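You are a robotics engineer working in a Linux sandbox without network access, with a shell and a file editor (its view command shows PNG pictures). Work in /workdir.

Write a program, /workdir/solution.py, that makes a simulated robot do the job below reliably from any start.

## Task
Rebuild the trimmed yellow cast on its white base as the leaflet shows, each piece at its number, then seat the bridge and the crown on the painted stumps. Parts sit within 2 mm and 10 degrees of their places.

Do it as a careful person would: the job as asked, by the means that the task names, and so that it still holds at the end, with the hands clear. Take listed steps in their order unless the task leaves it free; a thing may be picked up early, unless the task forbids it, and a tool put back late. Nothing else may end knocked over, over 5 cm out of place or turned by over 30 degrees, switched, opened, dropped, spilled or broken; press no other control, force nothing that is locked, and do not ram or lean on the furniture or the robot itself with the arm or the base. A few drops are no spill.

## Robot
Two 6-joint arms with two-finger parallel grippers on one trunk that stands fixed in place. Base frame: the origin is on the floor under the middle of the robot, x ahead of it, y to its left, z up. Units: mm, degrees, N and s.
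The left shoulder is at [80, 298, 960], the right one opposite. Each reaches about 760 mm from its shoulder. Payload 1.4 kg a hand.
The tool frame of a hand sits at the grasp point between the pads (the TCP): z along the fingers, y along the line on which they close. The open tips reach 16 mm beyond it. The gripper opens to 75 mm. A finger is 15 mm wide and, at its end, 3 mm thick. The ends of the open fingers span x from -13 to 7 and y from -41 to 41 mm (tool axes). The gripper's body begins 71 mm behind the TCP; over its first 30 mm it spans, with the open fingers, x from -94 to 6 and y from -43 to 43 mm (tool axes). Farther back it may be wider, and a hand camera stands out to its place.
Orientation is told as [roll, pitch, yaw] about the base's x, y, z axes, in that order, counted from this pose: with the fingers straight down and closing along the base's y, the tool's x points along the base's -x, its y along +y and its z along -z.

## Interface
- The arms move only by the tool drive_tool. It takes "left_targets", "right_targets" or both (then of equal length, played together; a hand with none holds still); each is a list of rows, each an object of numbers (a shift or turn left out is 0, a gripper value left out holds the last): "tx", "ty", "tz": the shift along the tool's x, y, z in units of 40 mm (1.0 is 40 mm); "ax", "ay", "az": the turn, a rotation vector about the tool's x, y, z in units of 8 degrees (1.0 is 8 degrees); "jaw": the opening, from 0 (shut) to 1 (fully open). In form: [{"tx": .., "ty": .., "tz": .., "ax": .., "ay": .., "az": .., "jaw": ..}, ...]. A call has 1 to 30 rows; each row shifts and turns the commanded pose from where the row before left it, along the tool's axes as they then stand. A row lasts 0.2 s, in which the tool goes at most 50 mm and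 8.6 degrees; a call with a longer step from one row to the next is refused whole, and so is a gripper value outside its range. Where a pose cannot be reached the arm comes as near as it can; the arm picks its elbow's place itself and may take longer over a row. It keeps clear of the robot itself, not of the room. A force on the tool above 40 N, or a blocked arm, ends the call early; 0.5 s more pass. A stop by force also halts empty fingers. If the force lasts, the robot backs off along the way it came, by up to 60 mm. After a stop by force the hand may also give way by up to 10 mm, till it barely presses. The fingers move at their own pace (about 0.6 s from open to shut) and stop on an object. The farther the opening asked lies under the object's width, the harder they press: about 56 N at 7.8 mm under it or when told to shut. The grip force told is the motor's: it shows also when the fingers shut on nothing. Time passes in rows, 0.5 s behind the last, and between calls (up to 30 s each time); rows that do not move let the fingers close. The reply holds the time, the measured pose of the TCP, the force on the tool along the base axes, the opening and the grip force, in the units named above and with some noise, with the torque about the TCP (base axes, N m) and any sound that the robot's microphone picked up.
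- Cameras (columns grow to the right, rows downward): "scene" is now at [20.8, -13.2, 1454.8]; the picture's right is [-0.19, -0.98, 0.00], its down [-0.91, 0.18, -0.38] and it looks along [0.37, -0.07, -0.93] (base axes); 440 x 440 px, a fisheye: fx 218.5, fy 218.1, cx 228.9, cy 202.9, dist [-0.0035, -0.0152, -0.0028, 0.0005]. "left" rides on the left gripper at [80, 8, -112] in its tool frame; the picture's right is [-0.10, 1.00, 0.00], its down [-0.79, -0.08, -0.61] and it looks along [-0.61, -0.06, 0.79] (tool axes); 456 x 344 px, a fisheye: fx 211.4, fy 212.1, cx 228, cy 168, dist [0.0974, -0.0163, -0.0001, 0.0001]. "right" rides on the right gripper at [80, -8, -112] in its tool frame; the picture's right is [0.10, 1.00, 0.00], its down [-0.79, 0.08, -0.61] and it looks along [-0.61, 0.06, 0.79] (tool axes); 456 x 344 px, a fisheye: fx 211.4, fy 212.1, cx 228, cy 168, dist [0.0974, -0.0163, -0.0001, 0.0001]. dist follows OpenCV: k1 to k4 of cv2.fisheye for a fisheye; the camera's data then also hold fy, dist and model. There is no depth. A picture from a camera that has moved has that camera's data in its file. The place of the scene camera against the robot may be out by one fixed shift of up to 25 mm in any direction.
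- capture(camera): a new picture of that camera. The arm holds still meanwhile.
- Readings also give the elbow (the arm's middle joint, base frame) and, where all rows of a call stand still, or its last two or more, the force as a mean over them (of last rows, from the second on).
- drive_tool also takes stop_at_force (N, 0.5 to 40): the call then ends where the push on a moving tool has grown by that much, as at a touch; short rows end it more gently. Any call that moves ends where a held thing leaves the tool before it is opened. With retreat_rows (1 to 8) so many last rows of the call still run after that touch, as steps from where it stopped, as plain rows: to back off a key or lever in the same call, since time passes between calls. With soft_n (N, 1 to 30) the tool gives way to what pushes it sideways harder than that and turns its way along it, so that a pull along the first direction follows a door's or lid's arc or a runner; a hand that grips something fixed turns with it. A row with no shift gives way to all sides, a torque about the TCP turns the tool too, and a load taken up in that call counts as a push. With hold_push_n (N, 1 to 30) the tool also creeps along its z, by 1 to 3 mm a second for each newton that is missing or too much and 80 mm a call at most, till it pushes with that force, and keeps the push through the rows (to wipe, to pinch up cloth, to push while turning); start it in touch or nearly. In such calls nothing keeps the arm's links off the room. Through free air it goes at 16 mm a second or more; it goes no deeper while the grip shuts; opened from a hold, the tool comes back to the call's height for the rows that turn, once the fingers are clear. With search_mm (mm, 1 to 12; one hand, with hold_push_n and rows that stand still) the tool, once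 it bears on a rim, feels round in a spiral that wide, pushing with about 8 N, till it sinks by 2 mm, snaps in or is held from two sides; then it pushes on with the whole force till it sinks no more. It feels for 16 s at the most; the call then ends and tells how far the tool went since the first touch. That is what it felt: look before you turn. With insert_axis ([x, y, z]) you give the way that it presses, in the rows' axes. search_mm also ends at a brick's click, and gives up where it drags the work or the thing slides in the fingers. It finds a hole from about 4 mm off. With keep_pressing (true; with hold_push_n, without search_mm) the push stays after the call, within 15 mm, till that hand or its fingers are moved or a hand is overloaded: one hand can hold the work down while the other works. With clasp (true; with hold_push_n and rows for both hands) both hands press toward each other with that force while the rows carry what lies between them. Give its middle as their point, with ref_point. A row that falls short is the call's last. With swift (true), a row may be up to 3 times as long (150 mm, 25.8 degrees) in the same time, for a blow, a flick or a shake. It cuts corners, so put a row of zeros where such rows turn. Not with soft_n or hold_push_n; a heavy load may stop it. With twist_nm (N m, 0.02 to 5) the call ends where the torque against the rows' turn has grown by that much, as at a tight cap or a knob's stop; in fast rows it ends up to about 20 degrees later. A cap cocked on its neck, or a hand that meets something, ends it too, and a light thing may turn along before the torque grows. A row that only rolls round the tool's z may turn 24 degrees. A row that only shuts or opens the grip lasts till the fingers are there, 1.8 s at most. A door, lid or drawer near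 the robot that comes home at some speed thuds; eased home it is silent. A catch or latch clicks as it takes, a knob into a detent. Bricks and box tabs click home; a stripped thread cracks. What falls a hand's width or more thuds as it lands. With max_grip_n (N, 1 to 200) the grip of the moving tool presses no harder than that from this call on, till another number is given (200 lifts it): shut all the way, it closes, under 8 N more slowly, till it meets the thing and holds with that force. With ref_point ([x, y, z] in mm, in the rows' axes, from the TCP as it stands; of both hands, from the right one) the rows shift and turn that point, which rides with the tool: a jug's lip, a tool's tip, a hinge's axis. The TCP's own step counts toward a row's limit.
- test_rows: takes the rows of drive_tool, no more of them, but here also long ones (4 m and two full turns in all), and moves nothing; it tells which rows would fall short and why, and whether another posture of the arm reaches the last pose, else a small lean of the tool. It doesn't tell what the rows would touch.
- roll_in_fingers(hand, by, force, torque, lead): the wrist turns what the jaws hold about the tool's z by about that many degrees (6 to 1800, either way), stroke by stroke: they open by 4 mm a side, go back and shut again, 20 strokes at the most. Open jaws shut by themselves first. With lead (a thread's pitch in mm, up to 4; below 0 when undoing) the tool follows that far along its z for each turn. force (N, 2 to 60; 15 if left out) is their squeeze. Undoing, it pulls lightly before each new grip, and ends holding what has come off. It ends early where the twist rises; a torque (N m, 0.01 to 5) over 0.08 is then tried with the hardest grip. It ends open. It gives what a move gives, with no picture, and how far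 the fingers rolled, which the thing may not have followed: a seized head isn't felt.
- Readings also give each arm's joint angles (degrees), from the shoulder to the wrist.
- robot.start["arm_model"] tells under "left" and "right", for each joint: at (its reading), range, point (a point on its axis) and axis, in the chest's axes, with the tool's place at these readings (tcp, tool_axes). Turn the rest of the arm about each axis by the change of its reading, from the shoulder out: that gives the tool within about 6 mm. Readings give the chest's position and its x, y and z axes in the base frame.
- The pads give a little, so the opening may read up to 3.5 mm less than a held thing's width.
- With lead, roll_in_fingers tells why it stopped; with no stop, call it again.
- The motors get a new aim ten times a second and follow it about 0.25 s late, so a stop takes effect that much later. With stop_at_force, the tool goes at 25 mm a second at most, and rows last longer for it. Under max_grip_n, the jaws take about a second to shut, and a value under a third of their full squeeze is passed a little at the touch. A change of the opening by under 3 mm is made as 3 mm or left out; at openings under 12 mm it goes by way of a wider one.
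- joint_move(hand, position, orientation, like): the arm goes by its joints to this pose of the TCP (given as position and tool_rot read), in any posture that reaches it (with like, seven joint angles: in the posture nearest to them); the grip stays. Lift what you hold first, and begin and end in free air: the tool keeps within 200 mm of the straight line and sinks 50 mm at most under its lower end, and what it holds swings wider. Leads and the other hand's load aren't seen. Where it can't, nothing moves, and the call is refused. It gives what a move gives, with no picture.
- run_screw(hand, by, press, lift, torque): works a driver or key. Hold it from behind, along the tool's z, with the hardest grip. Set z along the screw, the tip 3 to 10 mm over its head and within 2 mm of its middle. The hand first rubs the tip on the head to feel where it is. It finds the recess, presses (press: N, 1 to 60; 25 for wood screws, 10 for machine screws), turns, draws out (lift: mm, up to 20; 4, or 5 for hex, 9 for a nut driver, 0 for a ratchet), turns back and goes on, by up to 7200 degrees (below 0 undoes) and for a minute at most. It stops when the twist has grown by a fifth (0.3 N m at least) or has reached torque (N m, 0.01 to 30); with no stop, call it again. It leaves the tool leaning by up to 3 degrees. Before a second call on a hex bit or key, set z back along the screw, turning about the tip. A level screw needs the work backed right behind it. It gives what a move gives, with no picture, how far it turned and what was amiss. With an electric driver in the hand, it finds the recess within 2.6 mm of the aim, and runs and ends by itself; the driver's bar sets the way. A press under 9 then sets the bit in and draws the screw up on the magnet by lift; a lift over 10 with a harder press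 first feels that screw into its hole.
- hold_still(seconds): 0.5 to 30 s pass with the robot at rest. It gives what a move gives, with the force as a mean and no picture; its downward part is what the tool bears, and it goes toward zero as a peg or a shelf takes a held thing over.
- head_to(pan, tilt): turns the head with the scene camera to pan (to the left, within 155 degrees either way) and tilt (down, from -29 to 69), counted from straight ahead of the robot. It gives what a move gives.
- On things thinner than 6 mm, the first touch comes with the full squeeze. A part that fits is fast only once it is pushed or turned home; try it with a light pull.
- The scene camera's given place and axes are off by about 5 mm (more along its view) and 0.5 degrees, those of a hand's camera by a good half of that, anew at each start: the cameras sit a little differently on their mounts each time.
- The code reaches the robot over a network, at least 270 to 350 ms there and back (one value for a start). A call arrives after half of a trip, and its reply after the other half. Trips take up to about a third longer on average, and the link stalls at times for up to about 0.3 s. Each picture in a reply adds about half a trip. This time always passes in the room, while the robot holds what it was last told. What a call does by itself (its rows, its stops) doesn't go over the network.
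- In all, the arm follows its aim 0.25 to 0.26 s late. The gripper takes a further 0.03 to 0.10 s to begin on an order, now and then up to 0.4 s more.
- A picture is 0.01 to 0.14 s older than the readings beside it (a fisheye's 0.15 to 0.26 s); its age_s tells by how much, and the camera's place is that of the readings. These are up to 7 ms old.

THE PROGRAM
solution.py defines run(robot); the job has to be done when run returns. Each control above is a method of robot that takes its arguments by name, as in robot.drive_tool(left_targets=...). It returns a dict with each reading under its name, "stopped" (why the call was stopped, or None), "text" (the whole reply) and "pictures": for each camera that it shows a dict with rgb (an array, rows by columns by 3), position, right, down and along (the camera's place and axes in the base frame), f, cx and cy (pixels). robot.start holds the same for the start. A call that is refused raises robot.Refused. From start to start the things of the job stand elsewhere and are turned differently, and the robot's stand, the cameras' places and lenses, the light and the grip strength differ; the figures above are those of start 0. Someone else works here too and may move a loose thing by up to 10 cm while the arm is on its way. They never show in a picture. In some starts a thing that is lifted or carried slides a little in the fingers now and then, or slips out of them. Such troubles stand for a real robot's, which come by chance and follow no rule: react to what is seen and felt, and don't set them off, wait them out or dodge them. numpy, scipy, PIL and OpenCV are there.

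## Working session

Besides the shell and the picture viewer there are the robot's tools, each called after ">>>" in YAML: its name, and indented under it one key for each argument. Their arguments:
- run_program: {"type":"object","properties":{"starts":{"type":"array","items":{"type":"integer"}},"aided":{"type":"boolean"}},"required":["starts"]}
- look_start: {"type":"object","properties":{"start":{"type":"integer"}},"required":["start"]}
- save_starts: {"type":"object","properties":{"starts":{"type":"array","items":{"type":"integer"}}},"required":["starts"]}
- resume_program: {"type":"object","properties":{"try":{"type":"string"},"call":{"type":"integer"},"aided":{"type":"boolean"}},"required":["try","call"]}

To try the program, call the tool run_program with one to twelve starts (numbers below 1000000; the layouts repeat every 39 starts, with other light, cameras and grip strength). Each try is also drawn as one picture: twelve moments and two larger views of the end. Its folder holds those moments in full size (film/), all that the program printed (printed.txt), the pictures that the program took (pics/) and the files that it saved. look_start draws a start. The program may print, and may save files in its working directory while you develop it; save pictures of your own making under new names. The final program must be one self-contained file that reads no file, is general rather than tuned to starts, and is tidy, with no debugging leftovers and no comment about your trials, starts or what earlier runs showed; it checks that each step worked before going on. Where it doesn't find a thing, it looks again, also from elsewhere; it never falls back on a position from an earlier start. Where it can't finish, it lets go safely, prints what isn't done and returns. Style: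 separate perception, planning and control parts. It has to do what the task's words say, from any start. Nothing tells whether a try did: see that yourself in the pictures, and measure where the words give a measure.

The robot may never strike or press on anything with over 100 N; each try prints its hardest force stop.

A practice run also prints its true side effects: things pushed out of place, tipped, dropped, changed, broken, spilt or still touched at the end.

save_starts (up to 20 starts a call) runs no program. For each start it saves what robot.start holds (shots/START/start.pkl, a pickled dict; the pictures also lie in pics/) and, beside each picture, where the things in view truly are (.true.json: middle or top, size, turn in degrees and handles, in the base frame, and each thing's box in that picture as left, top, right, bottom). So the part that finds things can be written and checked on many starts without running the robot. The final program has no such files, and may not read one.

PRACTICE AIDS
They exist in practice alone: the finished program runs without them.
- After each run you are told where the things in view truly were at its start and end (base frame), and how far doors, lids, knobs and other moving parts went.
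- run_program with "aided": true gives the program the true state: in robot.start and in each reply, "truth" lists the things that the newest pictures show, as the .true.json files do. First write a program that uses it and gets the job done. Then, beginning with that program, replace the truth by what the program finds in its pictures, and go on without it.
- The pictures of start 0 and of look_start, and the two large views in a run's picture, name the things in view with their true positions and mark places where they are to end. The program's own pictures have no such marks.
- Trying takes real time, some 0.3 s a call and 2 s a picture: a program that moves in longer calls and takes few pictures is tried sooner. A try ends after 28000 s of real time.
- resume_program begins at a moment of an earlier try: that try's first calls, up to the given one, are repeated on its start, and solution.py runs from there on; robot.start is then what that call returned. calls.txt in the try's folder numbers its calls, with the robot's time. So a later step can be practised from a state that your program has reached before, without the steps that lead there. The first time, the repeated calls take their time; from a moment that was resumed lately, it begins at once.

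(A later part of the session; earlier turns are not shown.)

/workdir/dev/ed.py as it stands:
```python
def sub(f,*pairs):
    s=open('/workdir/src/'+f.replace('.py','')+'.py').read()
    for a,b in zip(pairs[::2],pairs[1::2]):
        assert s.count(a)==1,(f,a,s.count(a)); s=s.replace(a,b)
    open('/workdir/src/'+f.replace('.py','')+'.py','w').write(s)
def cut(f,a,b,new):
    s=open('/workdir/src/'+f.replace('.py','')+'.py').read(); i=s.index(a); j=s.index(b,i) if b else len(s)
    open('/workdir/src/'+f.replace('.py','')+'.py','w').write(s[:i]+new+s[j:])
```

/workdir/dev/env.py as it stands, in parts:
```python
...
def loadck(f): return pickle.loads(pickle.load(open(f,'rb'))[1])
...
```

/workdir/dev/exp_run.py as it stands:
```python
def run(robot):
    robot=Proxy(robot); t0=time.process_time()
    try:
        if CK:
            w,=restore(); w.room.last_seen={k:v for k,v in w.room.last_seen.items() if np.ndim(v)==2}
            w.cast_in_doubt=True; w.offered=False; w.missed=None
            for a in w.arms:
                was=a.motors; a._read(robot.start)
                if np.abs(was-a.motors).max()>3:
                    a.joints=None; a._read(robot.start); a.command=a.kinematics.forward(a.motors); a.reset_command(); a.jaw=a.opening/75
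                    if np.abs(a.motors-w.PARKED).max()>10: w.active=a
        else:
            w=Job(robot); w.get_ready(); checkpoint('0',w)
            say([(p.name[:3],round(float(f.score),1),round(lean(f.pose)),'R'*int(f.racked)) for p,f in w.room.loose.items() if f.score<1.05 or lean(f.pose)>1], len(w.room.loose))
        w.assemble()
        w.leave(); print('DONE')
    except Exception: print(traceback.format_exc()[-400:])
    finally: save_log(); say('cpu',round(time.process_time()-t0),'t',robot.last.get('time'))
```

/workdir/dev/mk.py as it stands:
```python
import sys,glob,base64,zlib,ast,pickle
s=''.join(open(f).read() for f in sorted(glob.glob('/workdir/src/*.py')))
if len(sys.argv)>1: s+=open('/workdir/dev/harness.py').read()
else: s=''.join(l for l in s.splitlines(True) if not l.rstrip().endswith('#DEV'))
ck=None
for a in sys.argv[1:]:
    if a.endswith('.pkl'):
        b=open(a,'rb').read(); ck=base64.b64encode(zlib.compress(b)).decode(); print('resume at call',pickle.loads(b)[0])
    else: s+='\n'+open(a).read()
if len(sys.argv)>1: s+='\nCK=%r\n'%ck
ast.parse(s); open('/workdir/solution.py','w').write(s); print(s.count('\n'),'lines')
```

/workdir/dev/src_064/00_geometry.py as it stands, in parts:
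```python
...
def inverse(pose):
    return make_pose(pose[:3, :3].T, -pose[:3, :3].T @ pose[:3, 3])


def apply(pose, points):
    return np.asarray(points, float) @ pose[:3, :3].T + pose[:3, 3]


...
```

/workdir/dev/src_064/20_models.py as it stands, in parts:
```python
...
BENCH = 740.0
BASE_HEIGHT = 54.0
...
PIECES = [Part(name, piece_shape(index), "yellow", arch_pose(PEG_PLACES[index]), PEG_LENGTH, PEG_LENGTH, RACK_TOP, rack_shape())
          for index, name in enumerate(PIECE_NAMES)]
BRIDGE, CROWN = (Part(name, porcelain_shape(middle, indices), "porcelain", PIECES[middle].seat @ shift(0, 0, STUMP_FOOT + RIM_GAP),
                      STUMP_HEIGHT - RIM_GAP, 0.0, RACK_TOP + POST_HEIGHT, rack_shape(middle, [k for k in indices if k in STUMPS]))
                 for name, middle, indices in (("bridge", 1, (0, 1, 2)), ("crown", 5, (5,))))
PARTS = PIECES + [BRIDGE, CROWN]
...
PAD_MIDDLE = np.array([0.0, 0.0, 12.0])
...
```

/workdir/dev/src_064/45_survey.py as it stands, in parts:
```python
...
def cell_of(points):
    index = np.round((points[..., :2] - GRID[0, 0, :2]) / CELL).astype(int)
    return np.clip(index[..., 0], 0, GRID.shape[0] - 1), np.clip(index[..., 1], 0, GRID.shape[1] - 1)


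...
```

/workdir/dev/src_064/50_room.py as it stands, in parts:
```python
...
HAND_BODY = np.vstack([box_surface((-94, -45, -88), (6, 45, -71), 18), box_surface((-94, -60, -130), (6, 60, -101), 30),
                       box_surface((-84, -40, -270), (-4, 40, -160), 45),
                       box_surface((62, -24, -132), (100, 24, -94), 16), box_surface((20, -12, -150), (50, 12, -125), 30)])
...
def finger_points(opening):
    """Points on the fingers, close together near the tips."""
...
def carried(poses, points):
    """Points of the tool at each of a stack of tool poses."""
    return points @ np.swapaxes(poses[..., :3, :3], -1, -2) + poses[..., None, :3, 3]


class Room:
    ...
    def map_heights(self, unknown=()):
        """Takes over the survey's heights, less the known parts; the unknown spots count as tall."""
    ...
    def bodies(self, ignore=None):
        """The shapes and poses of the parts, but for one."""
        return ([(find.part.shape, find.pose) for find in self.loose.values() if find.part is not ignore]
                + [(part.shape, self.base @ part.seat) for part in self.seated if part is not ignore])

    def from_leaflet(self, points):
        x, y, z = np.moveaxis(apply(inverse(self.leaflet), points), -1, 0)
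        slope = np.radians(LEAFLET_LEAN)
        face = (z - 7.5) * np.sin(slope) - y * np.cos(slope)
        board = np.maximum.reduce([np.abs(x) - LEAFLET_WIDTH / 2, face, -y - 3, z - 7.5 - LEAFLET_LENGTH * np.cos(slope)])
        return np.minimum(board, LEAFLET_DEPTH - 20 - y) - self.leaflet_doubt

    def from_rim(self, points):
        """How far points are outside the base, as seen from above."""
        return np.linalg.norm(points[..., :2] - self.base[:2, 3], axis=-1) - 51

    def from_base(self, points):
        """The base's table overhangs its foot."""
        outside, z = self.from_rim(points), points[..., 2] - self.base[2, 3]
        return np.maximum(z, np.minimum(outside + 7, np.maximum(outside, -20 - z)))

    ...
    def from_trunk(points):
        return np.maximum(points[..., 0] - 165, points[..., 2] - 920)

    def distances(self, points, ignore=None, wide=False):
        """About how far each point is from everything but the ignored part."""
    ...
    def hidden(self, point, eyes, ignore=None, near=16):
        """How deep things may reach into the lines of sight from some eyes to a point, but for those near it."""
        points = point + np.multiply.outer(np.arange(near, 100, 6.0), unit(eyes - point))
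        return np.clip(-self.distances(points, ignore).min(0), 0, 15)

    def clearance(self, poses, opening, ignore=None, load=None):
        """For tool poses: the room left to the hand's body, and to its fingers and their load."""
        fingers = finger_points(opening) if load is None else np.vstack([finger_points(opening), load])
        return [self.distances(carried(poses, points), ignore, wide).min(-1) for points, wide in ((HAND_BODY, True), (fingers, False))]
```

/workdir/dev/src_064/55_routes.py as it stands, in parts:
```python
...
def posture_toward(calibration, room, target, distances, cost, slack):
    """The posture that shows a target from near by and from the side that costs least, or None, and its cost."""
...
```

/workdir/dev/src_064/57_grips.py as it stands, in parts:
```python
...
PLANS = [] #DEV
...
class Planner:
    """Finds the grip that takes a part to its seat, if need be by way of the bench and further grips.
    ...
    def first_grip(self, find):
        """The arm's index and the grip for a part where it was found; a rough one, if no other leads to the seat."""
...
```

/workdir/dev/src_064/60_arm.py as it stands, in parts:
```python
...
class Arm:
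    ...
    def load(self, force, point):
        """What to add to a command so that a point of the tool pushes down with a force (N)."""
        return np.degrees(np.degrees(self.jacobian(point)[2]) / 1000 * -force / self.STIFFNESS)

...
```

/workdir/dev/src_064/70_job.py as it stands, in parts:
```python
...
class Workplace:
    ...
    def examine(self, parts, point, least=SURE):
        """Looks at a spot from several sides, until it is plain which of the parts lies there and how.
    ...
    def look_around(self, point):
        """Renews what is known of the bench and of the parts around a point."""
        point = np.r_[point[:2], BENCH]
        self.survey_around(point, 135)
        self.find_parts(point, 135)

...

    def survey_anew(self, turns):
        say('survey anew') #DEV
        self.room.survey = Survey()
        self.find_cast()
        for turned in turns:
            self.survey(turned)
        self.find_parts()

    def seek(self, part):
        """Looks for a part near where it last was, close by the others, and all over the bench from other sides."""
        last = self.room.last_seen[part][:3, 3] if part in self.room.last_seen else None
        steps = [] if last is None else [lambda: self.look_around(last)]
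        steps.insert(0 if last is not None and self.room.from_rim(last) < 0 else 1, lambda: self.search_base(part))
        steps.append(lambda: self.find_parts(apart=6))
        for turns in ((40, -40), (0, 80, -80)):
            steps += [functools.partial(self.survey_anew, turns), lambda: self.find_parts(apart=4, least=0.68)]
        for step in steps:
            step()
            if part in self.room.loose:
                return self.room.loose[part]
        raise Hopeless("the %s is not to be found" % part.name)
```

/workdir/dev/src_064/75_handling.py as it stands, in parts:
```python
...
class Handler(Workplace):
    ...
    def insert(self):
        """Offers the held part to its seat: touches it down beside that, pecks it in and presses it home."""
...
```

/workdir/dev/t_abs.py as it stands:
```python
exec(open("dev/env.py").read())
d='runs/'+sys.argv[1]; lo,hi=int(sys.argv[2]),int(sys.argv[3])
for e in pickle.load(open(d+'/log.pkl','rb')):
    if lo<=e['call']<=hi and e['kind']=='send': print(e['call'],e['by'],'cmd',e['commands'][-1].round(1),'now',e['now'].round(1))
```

```bash
cd /workdir; cat src/80_run.py; grep -n "FINGER_CUTS\|FINGER_FRONT" src/*.py | head
```

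```text
# ======================================================================================
# The job.
# ======================================================================================

class Job(Handler):
    def recover(self, trouble):
        """Draws the working hand clear after a step that went wrong, with its part if it still has it."""
        print("Trouble:", trouble)
        say(); budget() #DEV
        arm, hold = self.active, self.hold
        if arm is not None:
            arm.reset_command()
            if hold is not None and arm.opening < hold.opening - 3.5:
                self.hold = None
                self.room.lose(hold.part, arm.tool @ hold.pose)
            if self.hold is None and 3 < arm.opening < 45 and arm.jaw == 0:
                arm.set_fingers(arm.opening + 1.7, 4)
                arm.set_fingers(arm.opening + RELEASE_PLAY)
            lowest = apply(arm.tool, PAD_CORNERS if self.hold is None else hold.load)[:, 2].min()
            over_cast = self.room.from_rim(arm.tool[:3, 3]) < 25
            floor, self.cast_in_doubt = BENCH + (BASE_HEIGHT + 33 if over_cast else 48), self.cast_in_doubt or over_cast
            if lowest < floor - 3:
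                arm.rise(floor - lowest)
        if isinstance(trouble, BaseMoved):
            self.find_cast()
            self.room.map_heights()

    def persist(self, step, rounds, failure):
        """Takes a step until it works, drawing clear after each trouble."""
        trouble = None
        for _ in range(rounds):
            try:
                if trouble is not None:
                    self.recover(trouble)
                return step(trouble)
            except Hopeless:
                raise
            except (Trouble, self.robot.Refused) as error:
                trouble = error
        raise Hopeless("%s (%s)" % (failure, trouble))

    def get_ready(self):
        """Finds the base and the leaflet, calibrates the arms and finds the parts."""
        def find_base_and_arms(_):
            if self.active is not None:
                self.park(self.active)
            self.overview()
            self.calibrate()

        def find_parts(_):
            self.survey()
            self.find_parts()

        self.persist(find_base_and_arms, 4, "the base is not found")
        self.persist(find_parts, 3, "the bench cannot be surveyed")

    def planner(self, part, *options):
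        return Planner(part, self.room, [arm.calibration for arm in self.arms], *options)

    def carry_on(self, planner, must_stage):
        """Takes the held part to its seat, or to the bench for another grip."""
        hold, self.offered = self.hold, False
        state = self.arms.index(hold.arm), hold.square_pose, hold.opening + 1, hold.arm.tool[:3, 3]
        try:
            stage = planner.dropping_place(*state) if hold.grip.rough else planner.destination(*state, must_stage)
        except NoGrip:
            if not planner.give:
                raise
            stage = planner.dropping_place(*state)
        if stage is None:
            self.insert()
        else:
            planner.staged.append(stage)
            self.put_down(stage)

    def place(self, part):
        """Takes a part to its seat, changing the grip on the way or beginning again as often as need be.

        It is left for later if one of the parts before it turns out to be missing.
        """
        shunned, staged, failed, give, tried = [], [], [], 0.0, None

        def attempt(trouble):
            nonlocal give, tried
            if isinstance(trouble, NoGrip):
                give = min(give + 0.7, 2.8)
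                if self.hold is None and part in self.room.loose:
                    self.look_around(self.room.loose[part].middle)
            elif not isinstance(trouble, BaseMoved):
                failed.append(self.hold)
            stuck = isinstance(trouble, Stuck) or sum(hold is self.hold for hold in failed) > 1
            for _ in range(7):
                if self.offered and self.hold is None:
                    self.check_seat(part)
                    self.offered = False
                    if part not in self.room.seated:
                        raise Trouble("the %s does not sit right" % part.name)
                elif self.cast_in_doubt and self.hold is None:
                    self.review()
                if self.hold is None and self.missing()[:1] != [part]:
                    return
                find = None if self.hold else self.locate(part)
                if find and tried and np.all(np.less(separation(find.pose, tried.pose), (12, 20))):
                    shunned.append(shunned[-1])
                planner = self.planner(part, shunned, staged, give)
                if find:
                    index, grip = planner.first_grip(find)
                    shunned.append((index, grip.poses))
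                    tried = find
                    self.pick(find, self.arms[index], grip)
                self.carry_on(planner, stuck and not find)
            raise Trouble("no grip on the %s has led to its seat" % part.name)

        self.persist(attempt, 20, "the %s is not seated" % part.name)

    def missing(self):
        return [part for part in PARTS if part not in self.room.seated]

    def review(self, _=None):
        """Looks over the cast from up to three sides, and checks anew the parts that are in doubt."""
        room = self.room
        for group in ((PIECES[1], PIECES[0], PIECES[2], BRIDGE), (PIECES[3], PIECES[4]), (PIECES[5], PIECES[6], CROWN)):
            parts = set_in_order(set(group) & set(room.seated))
            view = self.side_view(group[0]) if parts else None
            for part in parts:
                offset, score = fit_seated([view], room.base, part, room.seated)
                say('review', part.name[:5], fmt(to_twist(offset))[2], round(score, 2)) if not plainly_right(part, offset, score) else 0 #DEV
                if not plainly_right(part, offset, score):
                    self.check_seat(part)
        self.cast_in_doubt = False

    def assemble(self):
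        """Seats the parts in their order, and looks over the cast when its pieces are in and when all is."""
        for _ in range(3 * len(PARTS)):
            part = self.missing()[0]
            self.place(part)
            checkpoint(str(PARTS.index(part) + 1), self) if part in self.room.seated else 0 #DEV
            if not self.missing() or (part in PIECES and self.missing()[0] not in PIECES):
                self.persist(self.review, 3, "the cast cannot be looked over")
            if not self.missing():
                return
        raise Hopeless("the parts do not stay in place")

    def leave(self, _=None):
        """Puts down what is still held, and parks the arm."""
        if self.hold is not None:
            hold, planner = self.hold, self.planner(self.hold.part, [], [], 2.8)
            self.put_down(planner.dropping_place(self.arms.index(hold.arm), hold.square_pose, hold.opening + 1, hold.arm.tool[:3, 3]))
        if self.active is not None:
            self.park(self.active)


def run(robot):
    job = Job(robot)
    try:
        job.get_ready()
        job.assemble()
    except Hopeless as trouble:
        print("Given up:", trouble)
    try:
        job.persist(job.leave, 3, "the arm cannot be parked")
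    except Hopeless as trouble:
        print("Given up:", trouble)
    missing = [part.name for part in job.missing()]
    print("Not in place: " + ", ".join(missing) if missing else "The cast is rebuilt, with the bridge and the crown on it.")
src/20_models.py:234:FINGER_FRONT = 6.0
src/20_models.py:235:FINGER_CUTS = ((15.4, -6.7, 0.0, 2.55, 0.0), (-11.7, -32.0, 1.2, 7.44, 1.2), (-38.0, -64.0, 3.0, 18.4, 5.0), (-60.0, -90.0, 4.0, 24.0, 6.0))
src/20_models.py:247:                 for x, y in ((FINGER_FRONT, inner), (FINGER_FRONT, outer), (back, rear), (back, rear + 0.5 * outer))]
src/20_models.py:248:                for z, back, inner, outer, rear in FINGER_CUTS]
src/50_room.py:23:    cuts = np.array(FINGER_CUTS)[::-1]
src/50_room.py:25:    x = np.linspace(back, FINGER_FRONT + 0.5, 6)
```

```bash
cd /workdir; grep -n "def distance" -A14 src/20_models.py | head -40; grep -n "clearance(\|\.distances(" src/*.py | cut -c1-170; cat dev/t_hit.py
```

```text
src/50_room.py:113:        return np.clip(-self.distances(points, ignore).min(0), 0, 15)
src/50_room.py:115:    def clearance(self, poses, opening, ignore=None, load=None):
src/50_room.py:118:        return [self.distances(carried(poses, points), ignore, wide).min(-1) for points, wide in ((HAND_BODY, True), (fingers, False))]
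src/55_routes.py:30:    keep = np.minimum(*room.clearance(poses, opening)) > slack
src/55_routes.py:64:    needed = np.minimum(15.0, np.minimum(*room.clearance(ends, opening, load=load)) - 1.5)
src/55_routes.py:97:            if (np.minimum(*room.clearance(poses, opening, load=load)) > np.minimum(needed + widening * from_ends, 20).min(1)).all():
src/57_grips.py:238:        body, tips = room.clearance(tools[some], opening / 2, part)
src/75_handling.py:173:        body, tips = self.room.clearance(lifted(tool, 4), width + play_on(find.floor), find.part)
exec(open("dev/env.py").read())
d='runs/'+sys.argv[1]; w,=loadck(d+'/ck_%s.pkl'%sys.argv[2]); lo,hi=int(sys.argv[3]),int(sys.argv[4]); room=w.room
extra=np.array([float(x) for x in sys.argv[5:8]]) if len(sys.argv)>5 else None
print('base',room.base[:3,3],[ (p.name[:4],f.middle.round()) for p,f in room.loose.items()])
for e in pickle.load(open(d+'/log.pkl','rb')):
    if e['kind']=='send' and lo<=e['call']<=hi:
        a=[a for a in w.arms if a.hand==e['hand']][0]; C=np.vstack([e['commands'],e['now']]); Q=np.vstack([np.linspace(x,y,5) for x,y in zip(C,C[1:])]); T=a.calibration.tool(Q)
        P=carried(T,HAND_BODY); F=carried(T,finger_points(0))
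        if extra is None:
            room.heights=room.wide_heights=0*room.heights; D=room.distances(P); k=np.unravel_index(D.argmin(),D.shape)
            print(e['call'],e['hand'],len(C),'body %.1f'%D.min(),'at row',k[0]/5,P[k].round(),HAND_BODY[k[1]].round(),'fingers %.1f'%room.distances(F).min(),'ends',D[0].min().round(1),D[-1].min().round(1))
        else:
            D=np.linalg.norm(P-extra,axis=-1); k=np.unravel_index(D.argmin(),D.shape); print(e['call'],e['hand'],'%.1f'%D.min(),k[0]/5,len(C),P[k].round(),HAND_BODY[k[1]].round(),'lowest',P[-1][P[-1][:,2].argmin()].round())
```

```bash
cd /workdir; grep -n "def distance" -A14 src/*.py | cut -c1-180| head -40; python dev/t_hit.py 067_start128 8 1066 1074 | cut -c1-200; python dev/t_abs.py 067_start128 1068 1074 | cut -c1-200 | head -20
```

```text
src/00_geometry.py:164:    def distance(self, points):
src/00_geometry.py-165-        """About how far points of the shape's frame are from it."""
src/00_geometry.py-166-        return np.min([(points @ planes[:, :3].T + planes[:, 3]).max(-1) for planes in self.planes], 0)
src/00_geometry.py-167-
src/00_geometry.py-168-    def cast(self, origin, directions):
src/00_geometry.py-169-        """For unit rays in the shape's frame: the distance to the first part met, and that part."""
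src/00_geometry.py-170-        nearest = np.full(len(directions), np.inf)
src/00_geometry.py-171-        which = np.full(len(directions), -1)
src/00_geometry.py-172-        for index, (planes, (middle, radius)) in enumerate(zip(self.planes, self.spheres)):
src/00_geometry.py-173-            offset = middle - origin
src/00_geometry.py-174-            near = np.flatnonzero(offset @ offset - (directions @ offset) ** 2 < radius ** 2)
src/00_geometry.py-175-            if not len(near):
src/00_geometry.py-176-                continue
src/00_geometry.py-177-            slope = directions[near] @ planes[:, :3].T
src/00_geometry.py-178-            crossing = -(planes[:, :3] @ origin + planes[:, 3]) / np.where(slope == 0, 1e-12, slope)
--
src/50_room.py:96:    def distances(self, points, ignore=None, wide=False):
src/50_room.py-97-        """About how far each point is from everything but the ignored part."""
src/50_room.py-98-        heights = self.wide_heights if wide else self.heights
src/50_room.py-99-        distance = np.minimum.reduce([points[..., 2] - BENCH - heights[cell_of(points)],
src/50_room.py-100-                                      self.from_leaflet(points), self.from_base(points), self.from_trunk(points)])
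src/50_room.py-101-        low = points[..., 2] < BENCH + BASE_HEIGHT + 45
src/50_room.py-102-        points, nearest = points[low], distance[low]
src/50_room.py-103-        for shape, pose in self.bodies(ignore):
src/50_room.py-104-            near = ((points - pose[:3, 3]) ** 2).sum(-1) < 48 ** 2
src/50_room.py-105-            if near.any():
src/50_room.py-106-                nearest[near] = np.minimum(nearest[near], shape.distance(apply(inverse(pose), points[near])))
src/50_room.py-107-        distance[low] = nearest
src/50_room.py-108-        return distance
src/50_room.py-109-
src/50_room.py-110-    def hidden(self, point, eyes, ignore=None, near=16):
base [563.04  98.13 794.  ] [('crow', array([647.,  22., 766.]))]
1066 left 15 body 19.0 at row 9.8 [525. 101. 832.] [100. -24. -94.] fingers 46.5 ends 27.4 48.2
1068 left 24 body 46.4 at row 0.0 [527. 100. 840.] [100. -24. -94.] fingers 53.5 ends 46.4 292.7
1069 right 27 body 12.1 at row 21.8 [553.  36. 802.] [ 75.  24. -94.] fingers 43.3 ends 321.2 18.3
1071 right 17 body 16.0 at row 0.0 [553.  32. 805.] [ 75.  24. -94.] fingers 32.9 ends 16.0 66.1
1073 right 18 body 59.5 at row 12.8 [ 508. -135.  799.] [100. -24. -94.] fingers 43.8 ends 68.1 69.5
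1068 glide cmd [ -0.2 -38.1  90.9  42.   90.    0. ] now [ -0.2 -38.7  91.3  41.7  89.6  -0. ]
1069 glide cmd [ 31.8  77.3  36.5   4.4 103.3   8.9] now [ 31.4  77.9  33.8   5.3 103.    8.6]
1071 glide cmd [55.1 62.9 56.3 21.3 83.7 -4.9] now [55.  63.3 55.9 21.5 84.2 -5. ]
1073 glide cmd [24.1 63.  56.1 21.3 84.6 -4. ] now [24.  63.9 53.9 22.2 85.  -4.2]
```

```bash
cd /workdir; cat > /tmp/e1.py <<'EOF'
import sys
sys.path.insert(0,'dev')
from ed import *
cut('50_room', '    def distances(self', '    def hidden(self', '''    def distances(self, points, ignore=None, wide=False, berth=0.0):
        """About how far each point is from everything but the ignored part; a berth around the parts counts as theirs."""
        heights, berth = self.wide_heights if wide else self.heights, np.broadcast_to(berth, points.shape[:-1])
        distance = np.minimum.reduce([points[..., 2] - BENCH - heights[cell_of(points)],
                                      self.from_leaflet(points), self.from_base(points), self.from_trunk(points)])
        low = points[..., 2] < BENCH + BASE_HEIGHT + 45 + berth
        points, nearest, berth = points[low], distance[low], berth[low]
        for shape, pose in self.bodies(ignore):
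            near = ((points - pose[:3, 3]) ** 2).sum(-1) < (48 + berth) ** 2
            if near.any():
                nearest[near] = np.minimum(nearest[near], shape.distance(apply(inverse(pose), points[near])) - berth[near])
        distance[low] = nearest
        return distance

''')
cut('50_room', '    def clearance(self', None, '''    def clearance(self, poses, opening, ignore=None, load=None, berth=0.0):
        """For tool poses: the room left to the hand's body, with a berth around the cast, and to its fingers and their load.

        The farther up the fingers a point is, the less surely it is placed.
        """
        tips = finger_points(opening) if load is None else np.vstack([finger_points(opening), load])
        body, doubt = carried(poses, HAND_BODY), 0.08 * np.maximum(np.linalg.norm((tips - PAD_MIDDLE)[:, ::2], axis=1) - 30, 0)
        return (np.minimum(self.distances(body, ignore, True, berth), self.from_base(body) - berth).min(-1),
                self.distances(carried(poses, tips), ignore, False, doubt).min(-1))

    def leeway(self, poses, opening, load=None):
        """The room left to a hand in tool poses that it goes to without watching."""
        return np.minimum(*self.clearance(poses, opening, load=load, berth=13.0))
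''')
sub('55_routes','keep = np.minimum(*room.clearance(poses, opening)) > slack','keep = room.leeway(poses, opening) > slack')
sub('55_routes','np.minimum(15.0, np.minimum(*room.clearance(ends, opening, load=load)) - 1.5)','np.minimum(15.0, room.leeway(ends, opening, load) - 1.5)')
sub('55_routes','(np.minimum(*room.clearance(poses, opening, load=load)) > np.minimum','(room.leeway(poses, opening, load) > np.minimum')
sub('70_job','''    def survey_anew(self''','''    def search_spot(self, part, point):
        """Looks closely for a part that was last on the bench; porcelain is easily missed from afar."""
        if part not in PIECES and point[2] < BENCH + 20:
            find = self.examine([other for other in (BRIDGE, CROWN) if other not in self.room.seated], point)
            if find and find.part is part:
                self.room.loose[part] = find
                self.room.map_heights()

    def survey_anew(self''')
sub('70_job','''[lambda: self.look_around(last)]''','''[lambda: self.look_around(last), lambda: self.search_spot(part, last)]''')
sub('70_job','''self.room.from_rim(last) < 0 else 1,''','''self.room.from_rim(last) < 0 else 2,''')
EOF
python /tmp/e1.py; grep -n "PAD_MIDDLE =" src/*.py; ls dev/*.py | tr '\n' ' '; cat runs/067_start128/say.txt | grep -n "CK\|crown" | cut -c1-200 | head -30;  grep -n "CK" runs/067_start132/say.txt | cut -c1-100
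```

```text
src/20_models.py:238:PAD_MIDDLE = np.array([0.0, 0.0, 12.0])
dev/arm_fit.py dev/arm_fit2.py dev/arm_fit3.py dev/arm_fit4.py dev/base_fit.py dev/cal2.py dev/cal3.py dev/crop.py dev/ed.py dev/env.py dev/ex.py dev/exp_a.py dev/exp_b.py dev/exp_c.py dev/exp_cal.py dev/exp_d.py dev/exp_e.py dev/exp_f.py dev/exp_f2.py dev/exp_f3.py dev/exp_fr.py dev/exp_one.py dev/exp_rep.py dev/exp_run.py dev/exp_s.py dev/exp_t.py dev/fit2.py dev/fit3.py dev/fit4.py dev/fit5.py dev/fit6.py dev/fr_an.py dev/harness.py dev/lib0.py dev/mk.py dev/mkset.py dev/mont.py dev/pm.py dev/reach.py dev/rs.py dev/sv.py dev/sv2.py dev/t.py dev/t2.py dev/t_abs.py dev/t_aim.py dev/t_all.py dev/t_basin.py dev/t_cal.py dev/t_cases.py dev/t_cast.py dev/t_cast2.py dev/t_cast3.py dev/t_chk.py dev/t_chk2.py dev/t_chk3.py dev/t_cr.py dev/t_cr2.py dev/t_cr3.py dev/t_cr4.py dev/t_cr5.py dev/t_cr6.py dev/t_cr7.py dev/t_cr8.py dev/t_depth.py dev/t_dest.py dev/t_dump.py dev/t_err.py dev/t_ex.py dev/t_ex2.py dev/t_faces.py dev/t_faces2.py dev/t_faces3.py dev/t_facets.py dev/t_false.py dev/t_g.py dev/t_held.py dev/t_hid.py dev/t_hit.py dev/t_hv.py dev/t_id.py dev/t_light.py dev/t_map.py dev/t_marg.py dev/t_mem.py dev/t_moved.py dev/t_moves.py dev/t_near.py dev/t_ng2.py dev/t_nogrip.py dev/t_noway.py dev/t_num.py dev/t_off.py dev/t_opt.py dev/t_opt2.py dev/t_p2.py dev/t_park.py dev/t_pics.py dev/t_plan.py dev/t_porc.py dev/t_porc2.py dev/t_porc3.py dev/t_porc4.py dev/t_porc5.py dev/t_post.py dev/t_post2.py dev/t_post3.py dev/t_post4.py dev/t_post5.py dev/t_put.py dev/t_put2.py dev/t_q4.py dev/t_reach.py dev/t_rel.py dev/t_rest.py dev/t_rests.py dev/t_riv.py dev/t_roll.py dev/t_rough.py dev/t_seat.py dev/t_send.py dev/t_send2.py dev/t_send3.py dev/t_seq.py dev/t_set.py dev/t_setv.py dev/t_sight.py dev/t_sights.py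 dev/t_slide.py dev/t_stray.py dev/t_surv.py dev/t_top.py dev/t_tr.py dev/t_track.py dev/t_white.py dev/t_x.py dev/tab.py dev/tr.py dev/vis0.py dev/vs.py dev/xlib.py dev/zv.py 1:106 CK 0
11:227 CK 1
17:304 CK 2
28:483 CK 3
32:520 CK 4
36:561 CK 5
42:630 CK 6
62:881 CK 7
69:964 CK 8
72:987 pick crown left R tilt -41  off 2.1 tries 0 [1.3 -1. 0.4] w 11.3 11.2 10.9 F 21.4 sc 0.67 sank [-0.5 0.4 -0.6]
1:106 CK 0
8:173 CK 1
14:250 CK 2
41:768 CK 3
45:810 CK 4
49:854 CK 5
```

```bash
cd /workdir; python dev/mk.py dev/exp_run.py; cat > dev/t_berth.py <<'EOF'
exec(open("dev/env.py").read())
import glob,time
for d in sorted(glob.glob('runs/067_start*'))[:8]:
    try: w,=loadck(d+'/ck_0.pkl')
    except Exception as e: print(d,e); continue
    room=w.room; out=[]
    t=time.time()
    for k,part in enumerate(PARTS):
        room.seated=list(PARTS[:k])
        if part not in room.loose: out.append('-'); continue
        try:
            pl=Planner(part,room,[a.calibration for a in w.arms],[],[],0.0); PLANS.clear()
            i,g=pl.first_grip(room.loose[part]); c=PLANS[-1][2] if PLANS else 'R'
        except NoGrip: c='NG'
        room.loose.pop(part); room.seated=list(PARTS[:k+1])
        seat=room.base@part.seat; point=apply(seat,(0,0,4))
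        r=min(posture_toward(a.calibration,room,point,(100,120,145,180),lambda d: 2*np.abs(d[...,2]-0.5)+0.7*np.maximum(0.7+d@seat[:3,1],0),14)[1] for a in w.arms)
        out.append('%s/%.2f'%(c,r))
    print(d[-8:],' '.join(out),'%.0fs'%(time.time()-t),flush=True)
EOF
cat dev/env.py | head -30; time python dev/t_berth.py | cut -c1-200
```

```text
3279 lines
import glob,pickle,json,sys,time
for _f in sorted(glob.glob('/workdir/src/*.py')): exec(compile(open(_f).read(),_f,'exec'))
np.set_printoptions(suppress=True,precision=2,linewidth=200)
def loadpic(f,white=(1,1,1)):
    d=json.load(open(f[:-4]+'.json')); d['rgb']=cv2.imread(f)[...,::-1]
    return Picture(d,white)
def things(s):
    th={}
    for c in ['scene','left','right']:
        for t in json.load(open(f'/workdir/shots/{s}/pics/000_{c}.true.json'))['things']: th[t['name']]=t
    return th
def draw(view,bodies,size=360,half=None,rot=True,text='',ticks=True,centre=None):
    pic=view.picture
    uv=pic.pixels(apply(inverse(view.camera)@bodies[0][1],bodies[0][0].corners))
    c=(uv.min(0)+uv.max(0))/2 if centre is None else np.array(centre,float); half=half or max(14,np.ptp(uv,axis=0).max()*0.62); k=size/2/half; sg=-1 if rot else 1
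    g=(np.arange(size)-size/2+.5)/k*sg
    im=pic.sample(np.stack(np.meshgrid(g+c[0],g+c[1]),-1),interpolation=cv2.INTER_CUBIC)
    im=np.clip(im*235/max(1,np.percentile(im,99.5)),0,255).astype(np.uint8)[...,::-1].copy()
    to=lambda p:tuple(np.int32(((p-c)*k*sg+size/2-.5)*16))
    for sh,T in bodies:
        e=Edges(view,sh,T,2)
        if not len(e.index): continue
        gap,sure,tot=e.misses(T,0.8)
        for p,n,gp,t,f in zip(e.pixels,e.normal,gap,tot,e.faint):
            col=(255,0,255) if t<0.2 else (255,200,0) if f else (0,0,255)
            cv2.circle(im,to(p),14,col,-1,cv2.LINE_AA,4)
            if t>0.2 and ticks: cv2.line(im,to(p),to(p+n*gp*3),(0,255,0),1,cv2.LINE_AA,4)
    cv2.putText(im,text,(3,13),0,.42,(0,255,255),1,cv2.LINE_AA)
    return im
def sheet(ims,cols,out='/workdir/dev/a.png'):
start120 1.1/0.41 3.6/0.41 5.2/0.41 1.7/0.41 5.0/0.46 5.8/0.49 17.9/0.63 1.7/0.41 7.0/0.49 56s
start127 0.1/0.41 2.3/0.41 1.5/0.41 1.4/0.44 1.6/0.73 4.3/0.72 12.6/0.66 -0.0/0.41 3.7/0.58 9s
start128 4.8/0.41 5.8/0.41 2.1/0.41 3.5/0.41 5.5/0.41 5.8/0.52 12.9/0.65 0.8/0.41 inf/0.52 13s
start132 4.8/0.50 5.1/0.47 7.2/0.47 1.1/0.41 3.1/0.41 1.3/0.41 15.8/0.41 4.1/0.47 5.6/0.41 12s
start144 1.9/0.47 1.1/0.51 1.3/0.54 0.9/0.78 1.4/0.47 0.6/0.43 11.8/0.41 -0.0/0.51 3.9/0.43 8s
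start156 0.3/0.41 0.6/0.41 1.0/0.41 0.2/0.41 2.0/0.44 0.9/0.50 11.4/0.56 0.0/0.41 2.9/0.50 9s
start174 0.1/0.41 0.6/0.41 1.7/0.41 0.2/0.42 1.4/0.44 0.7/0.46 11.8/0.50 -0.0/0.41 1.1/0.46 8s
_start98 0.3/0.47 0.6/0.50 1.5/0.50 2.1/0.62 1.7/0.46 0.6/0.42 12.2/0.41 -0.0/0.50 4.0/0.42 9s
real	2m4.519s
user	2m49.721s
sys	0m1.427s
```

```bash
cd /workdir; sed 's#/workdir/src/#/workdir/dev/src_064/#' dev/env.py > dev/env_old.py; sed 's#dev/env.py#dev/env_old.py#' dev/t_berth.py > dev/t_berth_old.py; OMP_NUM_THREADS=1 python dev/t_berth_old.py | cut -c1-200
```

```text
start120 1.1/0.41 3.6/0.41 5.2/0.41 1.7/0.41 5.0/0.46 5.8/0.49 17.9/0.63 1.7/0.41 7.0/0.49 52s
start127 0.1/0.41 2.3/0.41 1.5/0.41 1.4/0.44 1.6/0.73 4.3/0.72 12.6/0.66 -0.0/0.41 3.7/0.58 7s
start128 4.8/0.41 5.8/0.41 2.1/0.41 3.5/0.41 5.5/0.41 5.8/0.52 12.9/0.65 0.8/0.41 inf/0.52 11s
start132 4.8/0.50 5.1/0.47 7.2/0.47 1.1/0.41 3.1/0.41 1.3/0.41 15.8/0.41 4.0/0.47 5.5/0.41 12s
start144 1.9/0.47 1.1/0.51 1.3/0.54 0.9/0.78 1.4/0.47 0.6/0.43 11.8/0.41 -0.0/0.51 3.9/0.43 8s
start156 0.3/0.41 0.6/0.41 1.0/0.41 0.2/0.41 2.0/0.44 0.9/0.50 11.4/0.56 0.0/0.41 2.9/0.50 9s
start174 0.1/0.41 0.6/0.41 1.7/0.41 0.2/0.42 1.4/0.44 0.7/0.46 11.8/0.50 -0.0/0.41 1.1/0.46 8s
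_start98 0.3/0.47 0.6/0.50 1.5/0.50 2.1/0.62 1.7/0.46 0.6/0.42 12.2/0.41 -0.0/0.50 4.0/0.42 9s
```

>>> run_program:
  starts: [128,132,166,180,183]
  aided: true

```text
start 128: the program ran to its end; ended at 2235 s after 910 calls; force stops 0; side effects: none; picture: runs/068_start128/film.png
truly, at the start (base frame, mm): white cast base middle [562.0, 95.0, 767.0], turned -69.0 degrees; red die middle [478.0, 19.0, 754.0], turned -5.0 degrees; gap piece middle [503.0, 175.0, 751.0], turned -87.0 degrees; blue die middle [382.0, 17.0, 754.0], turned -109.0 degrees; short front piece middle [385.0, 135.0, 760.0], turned -47.0 degrees; long front piece middle [591.0, -34.0, 760.0], turned -44.0 degrees; green die middle [478.0, 210.0, 754.0], turned 166.0 degrees; molar piece middle [486.0, -47.0, 745.0], turned 97.0 degrees; porcelain bridge middle [439.0, 188.0, 766.0], turned -47.0 degrees; wooden die rack middle [384.0, 135.0, 753.0], turned -47.0 degrees; wooden die rack middle [616.0, -8.0, 753.0], turned -44.0 degrees
truly, at the end (base frame, mm): white cast base middle [562.0, 95.0, 767.0], turned -70.0 degrees; red die middle [565.0, 124.0, 798.0], turned -153.0 degrees; gap piece middle [556.0, 118.0, 795.0], turned -146.0 degrees; blue die middle [549.0, 112.0, 798.0], turned -136.0 degrees; short front piece middle [541.0, 99.0, 799.0], turned -105.0 degrees; long front piece middle [551.0, 77.0, 799.0], turned -23.0 degrees; green die middle [573.0, 73.0, 798.0], turned 6.0 degrees; molar piece middle [583.0, 75.0, 799.0], turned 13.0 degrees; porcelain bridge middle [558.0, 118.0, 812.0], turned -144.0 degrees; porcelain crown middle [572.0, 74.0, 812.0], turned 6.0 degrees
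Trouble: the gap piece is not where it was
Trouble: the blue die is not where it was
Trouble: the blue die is not where it was
Trouble: the fingers do not get down beside the molar piece
Trouble: the crown is not where it was
DONE

start 132: the program ran to its end; ended at 1767 s after 800 calls; force stops 0; side effects: none; picture: runs/068_start132/film.png
truly, at the start (base frame, mm): white cast base middle [431.0, -61.0, 767.0], turned -139.0 degrees; red die middle [573.0, -24.0, 754.0], turned 59.0 degrees; gap piece middle [584.0, 53.0, 751.0], turned -104.0 degrees; blue die middle [304.0, 36.0, 754.0], turned 137.0 degrees; short front piece middle [381.0, 45.0, 760.0], turned -48.0 degrees; long front piece middle [556.0, -134.0, 760.0], turned -46.0 degrees; green die middle [386.0, -140.0, 754.0], turned 7.0 degrees; molar piece middle [500.0, 21.0, 745.0], turned -119.0 degrees; porcelain bridge middle [437.0, 97.0, 766.0], turned -48.0 degrees; wooden die rack middle [381.0, 45.0, 753.0], turned -48.0 degrees; wooden die rack middle [583.0, -109.0, 753.0], turned -46.0 degrees; bur stand middle [638.0, -236.0, 751.0], turned -45.0 degrees
truly, at the end (base frame, mm): white cast base middle [431.0, -61.0, 767.0], turned -139.0 degrees; red die middle [459.0, -54.0, 798.0], turned 136.0 degrees; gap piece middle [451.0, -47.0, 795.0], turned 145.0 degrees; blue die middle [443.0, -43.0, 798.0], turned 155.0 degrees; short front piece middle [427.0, -40.0, 799.0], turned -174.0 degrees; long front piece middle [411.0, -58.0, 799.0], turned -96.0 degrees; green die middle [414.0, -79.0, 798.0], turned -62.0 degrees; molar piece middle [420.0, -88.0, 799.0], turned -54.0 degrees; porcelain bridge middle [452.0, -49.0, 812.0], turned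 145.0 degrees; porcelain crown middle [415.0, -80.0, 812.0], turned -62.0 degrees
DONE

start 166: the program ran to its end; ended at 1766 s after 740 calls; force stops 0; side effects: none; picture: runs/068_start166/film.png
truly, at the start (base frame, mm): white cast base middle [457.0, 36.0, 767.0], turned 45.0 degrees; red die middle [331.0, 116.0, 754.0], turned -28.0 degrees; gap piece middle [233.0, 31.0, 751.0], turned -70.0 degrees; blue die middle [472.0, -64.0, 754.0], turned 91.0 degrees; short front piece middle [363.0, -28.0, 755.0], turned -152.0 degrees; long front piece middle [386.0, -84.0, 755.0], turned 89.0 degrees; green die middle [392.0, -164.0, 754.0], turned 32.0 degrees; molar piece middle [565.0, -155.0, 745.0], turned 23.0 degrees; porcelain bridge middle [382.0, 90.0, 766.0], turned -46.0 degrees; wooden die rack middle [328.0, 36.0, 753.0], turned -46.0 degrees; wooden die rack middle [491.0, -131.0, 753.0], turned -45.0 degrees; bur stand middle [568.0, -236.0, 751.0], turned -45.0 degrees; black sanding drum middle [634.0, -131.0, 767.0], turned -45.0 degrees; cast leaflet middle [653.0, 121.0, 873.0], turned -40.0 degrees; white felt wheel middle [672.0, -170.0, 763.0], turned -45.0 degrees; blue drying rack middle [653.0, -151.0, 749.0], turned -45.0 degrees
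truly, at the end (base frame, mm): white cast base middle [457.0, 36.0, 767.0], turned 45.0 degrees; red die middle [429.0, 27.0, 798.0], turned -40.0 degrees; gap piece middle [438.0, 20.0, 795.0], turned -31.0 degrees; blue die middle [446.0, 17.0, 798.0], turned -22.0 degrees; short front piece middle [462.0, 15.0, 799.0], turned 10.0 degrees; long front piece middle [477.0, 34.0, 799.0], turned 91.0 degrees; green die middle [472.0, 55.0, 798.0], turned 122.0 degrees; molar piece middle [465.0, 63.0, 799.0], turned 130.0 degrees; porcelain bridge middle [437.0, 22.0, 812.0], turned -31.0 degrees; porcelain crown middle [471.0, 55.0, 812.0], turned 122.0 degrees
Trouble: the crown is not where it was
Trouble: the crown is not where it was
Trouble: the crown is not where it was
DONE

start 180: the program ran to its end; ended at 1412 s after 636 calls; force stops 0; side effects: none; picture: runs/068_start180/film.png
truly, at the start (base frame, mm): white cast base middle [426.0, -102.0, 767.0], turned -47.0 degrees; red die middle [389.0, -228.0, 754.0], turned -94.0 degrees; gap piece middle [408.0, 30.0, 751.0], turned 114.0 degrees; blue die middle [445.0, -5.0, 754.0], turned -150.0 degrees; short front piece middle [268.0, -28.0, 755.0], turned -145.0 degrees; long front piece middle [459.0, -234.0, 760.0], turned -42.0 degrees; green die middle [525.0, -71.0, 754.0], turned -103.0 degrees; porcelain bridge middle [380.0, -5.0, 766.0], turned -48.0 degrees; wooden die rack middle [324.0, -58.0, 753.0], turned -48.0 degrees; cast leaflet middle [625.0, 14.0, 873.0], turned -45.0 degrees; wooden die rack middle [484.0, -207.0, 753.0], turned -42.0 degrees; bur stand middle [568.0, -306.0, 751.0], turned -45.0 degrees
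truly, at the end (base frame, mm): white cast base middle [426.0, -102.0, 767.0], turned -47.0 degrees; short front piece middle [406.0, -106.0, 799.0], turned -81.0 degrees; long front piece middle [424.0, -122.0, 799.0], turned -3.0 degrees; molar piece middle [454.0, -112.0, 799.0], turned 37.0 degrees; porcelain crown middle [445.0, -117.0, 812.0], turned 31.0 degrees
Trouble: the molar piece is not where it was
DONE

start 183: the program ran to its end; ended at 1402 s after 597 calls; force stops 0; side effects: none; picture: runs/068_start183/film.png
truly, at the start (base frame, mm): white cast base middle [455.0, 148.0, 767.0], turned 125.0 degrees; red die middle [230.0, 108.0, 754.0], turned -133.0 degrees; gap piece middle [390.0, 204.0, 751.0], turned -41.0 degrees; blue die middle [277.0, 67.0, 754.0], turned 171.0 degrees; short front piece middle [323.0, 201.0, 760.0], turned -50.0 degrees; long front piece middle [382.0, -35.0, 755.0], turned -166.0 degrees; green die middle [419.0, 34.0, 754.0], turned 58.0 degrees; molar piece middle [371.0, 66.0, 745.0], turned -118.0 degrees; porcelain bridge middle [380.0, 251.0, 766.0], turned -50.0 degrees; wooden die rack middle [323.0, 200.0, 753.0], turned -50.0 degrees; cast leaflet middle [641.0, 248.0, 873.0], turned -50.0 degrees; wooden die rack middle [512.0, 36.0, 753.0], turned -42.0 degrees; bur stand middle [568.0, -94.0, 751.0], turned -45.0 degrees
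truly, at the end (base frame, mm): white cast base middle [455.0, 148.0, 767.0], turned 125.0 degrees; red die middle [459.0, 119.0, 798.0], turned 40.0 degrees; gap piece middle [466.0, 126.0, 795.0], turned 47.0 degrees; blue die middle [472.0, 134.0, 798.0], turned 57.0 degrees; short front piece middle [476.0, 150.0, 799.0], turned 90.0 degrees; long front piece middle [460.0, 168.0, 799.0], turned 168.0 degrees; green die middle [439.0, 166.0, 798.0], turned -158.0 degrees; molar piece middle [429.0, 162.0, 799.0], turned -152.0 degrees; porcelain bridge middle [465.0, 126.0, 812.0], turned 46.0 degrees; porcelain crown middle [439.0, 166.0, 812.0], turned -156.0 degrees
DONE
```

```bash
cd /workdir; cp -r src dev/src_068; for s in 128 166; do echo == $s; grep -v "^[0-9]* in \|check\|CK" runs/068_start$s/say.txt | cut -c1-150 | head -50; done
```

```text
== 128
129 [('mol', 1.3, 90, '')] 8
148 pick red die left  tilt -16  off 2.3 tries 3 [0.4 0.9 0.8] w 14.0 13.8 13.5 F 20.9 sc 1.28 sank [0.5 -0.3 0.5]
160 put 0 [0. 0.] 3 [-1.7 1.2 1.8 0.2 0.2 0.3] -0.2
182 pick red die left  tilt -30  off 2.1 tries 2 [-0. -0.1 0.6] w 9.7 8.8 8.6 F 21.7 sc 1.11 sank [0.7 -0.4 0.7]
223 pick gap piece left  tilt -9  off 1.5 tries 1 [0.2 0.7 0.8] w 10.7 10.4 9.9 F 22.8 sc 1.50 sank [0.1 0.1 0.7]
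234 put 0 [0. 0.] 2 [1.1 -0.4 1.6 0. -0. 0.4] -0.5
240
275 pick gap piece left  tilt -30  off 1.2 tries 0 [0.6 0. 0.8] w 14.0 13.5 13.0 F 24.3 sc 1.35 sank [0.2 0. 0.1]
312
345
378 pick blue die right  tilt -45  off 7.8 tries 2 [0.1 -1.3 0.8] w 14.0 13.5 13.0 F 23.3 sc 1.10 sank [0.1 0.1 -0.3]
436 pick short front piece left  tilt -30  off 0.5 tries 0 [0.4 -0.2 -0.] w 15.0 14.3 14.0 F 21.3 sc 1.26 sank [0. -0. 0.2]
477 pick long front piece left  tilt -46  off 3.7 tries 1 [0.2 -0.2 0.5] w 14.9 14.8 14.6 F 22.5 sc 1.24 sank [0.9 -0.6 1.1]
514 pick green die left  tilt 0  off 1.0 tries 0 [0.2 0.5 -0.3] w 11.0 10.7 10.4 F 20.0 sc 1.27 sank [0.3 -0.6 0.4]
525 put 0 [0. 0.] 2 [3.1 -0.1 2.2 -0.1 -0.2 -0.1] -1.0
545 pick green die left  tilt -30  off 1.6 tries 1 [-0.1 1.4 1.] w 14.0 13.3 13.0 F 25.2 sc 1.08 sank [-0.6 0.2 -0.1]
580
613 pick molar piece left  tilt -46  off 3.3 tries 1 [0.2 0.5 -0.2] w 14.0 13.5 13.3 F 24.4 sc 1.11 sank [-0.1 0.1 0.]
624 put 0 [0. 0.] 1 [1.8 -1.4 2.3 0.1 -0.2 -0.5] -0.3
649 pick molar piece left  tilt -38  off 2.7 tries 2 [-1.8 1.3 0.7] w 14.0 13.5 13.0 F 23.1 sc 1.26 sank [0. 0. 0.4]
678 review blue  -0.2 1.09
684 review long  0.7 0.82
708 pick bridge left  tilt 9  off 1.7 tries 1 [-0.4 -0.9 -0.] w 10.7 10.1 9.9 F 21.0 sc 0.95 sank [0.6 -0.2 0.2]
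784
828 pick crown left  tilt -45  off None tries 6 [-0.4 1.2 -1.1] w 10.9 10.9 10.7 F 20.6 sc 1.06 sank [0.5 -0.2 -0.3]
839 put 0 [0. 0.] 2 [1.6 -2.6 2.3 -0. -0.4 -0.4] 0.5
866 pick crown left  tilt -31  off 2.2 tries 1 [-1. -0.6 0.6] w 10.3 8.8 8.8 F 30.7 sc 1.30 sank [-0. 0. -0.1]
899 review long  0.5 0.98
904 review crown 2.2 0.8
910 cpu 291 t 2234.7
== 166
110 [('mol', 1.3, 90, '')] 9
124 pick red die left  tilt 0  off 1.0 tries 1 [0.7 0.3 -1.3] w 9.8 9.2 8.8 F 25.1 sc 1.30 sank [0.1 -0. 0.5]
159 pick gap piece left  tilt -7  off None tries 0 [0.3 1.1 0.4] w 14.0 13.4 13.0 F 21.7 sc 1.36 sank [1. -1.5 0.8]
197 pick blue die right  tilt -15  off 0.9 tries 0 [-0.1 0.3 0.8] w 14.0 13.4 13.0 F 20.9 sc 1.35 sank [0.2 -0. 0.]
235 pick short front piece left  tilt -15  off 2.6 tries 0 [-0.3 0.2 -0.3] w 15.3 15.1 14.7 F 23.8 sc 1.43 sank [-0.5 0.5 0.]
277 pick long front piece left  tilt -16  off 3.2 tries 1 [-0.8 -0.7 0.4] w 15.3 15.5 15.1 F 24.0 sc 1.44 sank [-0.2 0.2 0.1]
315 pick green die right  tilt 0  off 0.5 tries 0 [0.5 1. -0.4] w 10.7 10.7 10.3 F 24.4 sc 1.27 sank [0.1 0. -0.1]
326 put 0 [0. 0.] 2 [-0.8 -0.3 2.7 0.1 -0. 0.1] -0.1
347 pick green die left  tilt -7  off 2.6 tries 1 [0.1 -0.1 -1.3] w 14.0 13.7 13.2 F 21.4 sc 1.29 sank [0. -0. 0.4]
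395 pick molar piece right  tilt 0  off 0.2 tries 1 [-0.2 0.4 -0.7] w 14.0 13.4 13.0 F 21.5 sc 1.26 sank [0.4 0.1 1.4]
406 put 90 [-1. -0.] 2 [0.9 -0. 0.4 -0.1 0.2 0.1] -0.9
424 pick molar piece right  tilt -45  off 0.9 tries 0 [-0.8 -1.1 -0.3] w 14.0 13.7 13.0 F 26.1 sc 1.32 sank [0.1 -0.1 -0.1]
434 put 0 [0. 0.] 1 [3.7 0.3 0.2 -0.1 -0.4 0.2] -1.0
455 pick molar piece left  tilt -7  off 3.4 tries 1 [-0.1 1.1 0.5] w 14.0 13.9 13.2 F 25.4 sc 1.40 sank [0.3 -0.3 0.8]
517 pick bridge right  tilt 0  off 2.0 tries 6 [-0.5 -0. 1.] w 10.3 9.9 9.7 F 26.0 sc 1.23 sank [1. 1.5 3.4]
558 pick crown right  tilt 0  off 0.6 tries 1 [1.6 0. 0.5] w 10.1 9.4 9.0 F 24.2 sc 1.13 sank [0.2 0.4 0.9]
569 put 0 [0. 0.] 1 [2. 1.5 2.6 -0. -0.1 -0.] -0.2
593
624
655
698 pick crown left  tilt -38  off 3.7 tries 2 [-0.9 -0.1 -0.4] w 11.0 10.9 10.5 F 23.7 sc 1.17 sank [0.7 -0.9 0.8]
730 review long  0.3 1.12
735 review green -0.4 1.1
740 cpu 215 t 1765.3
```

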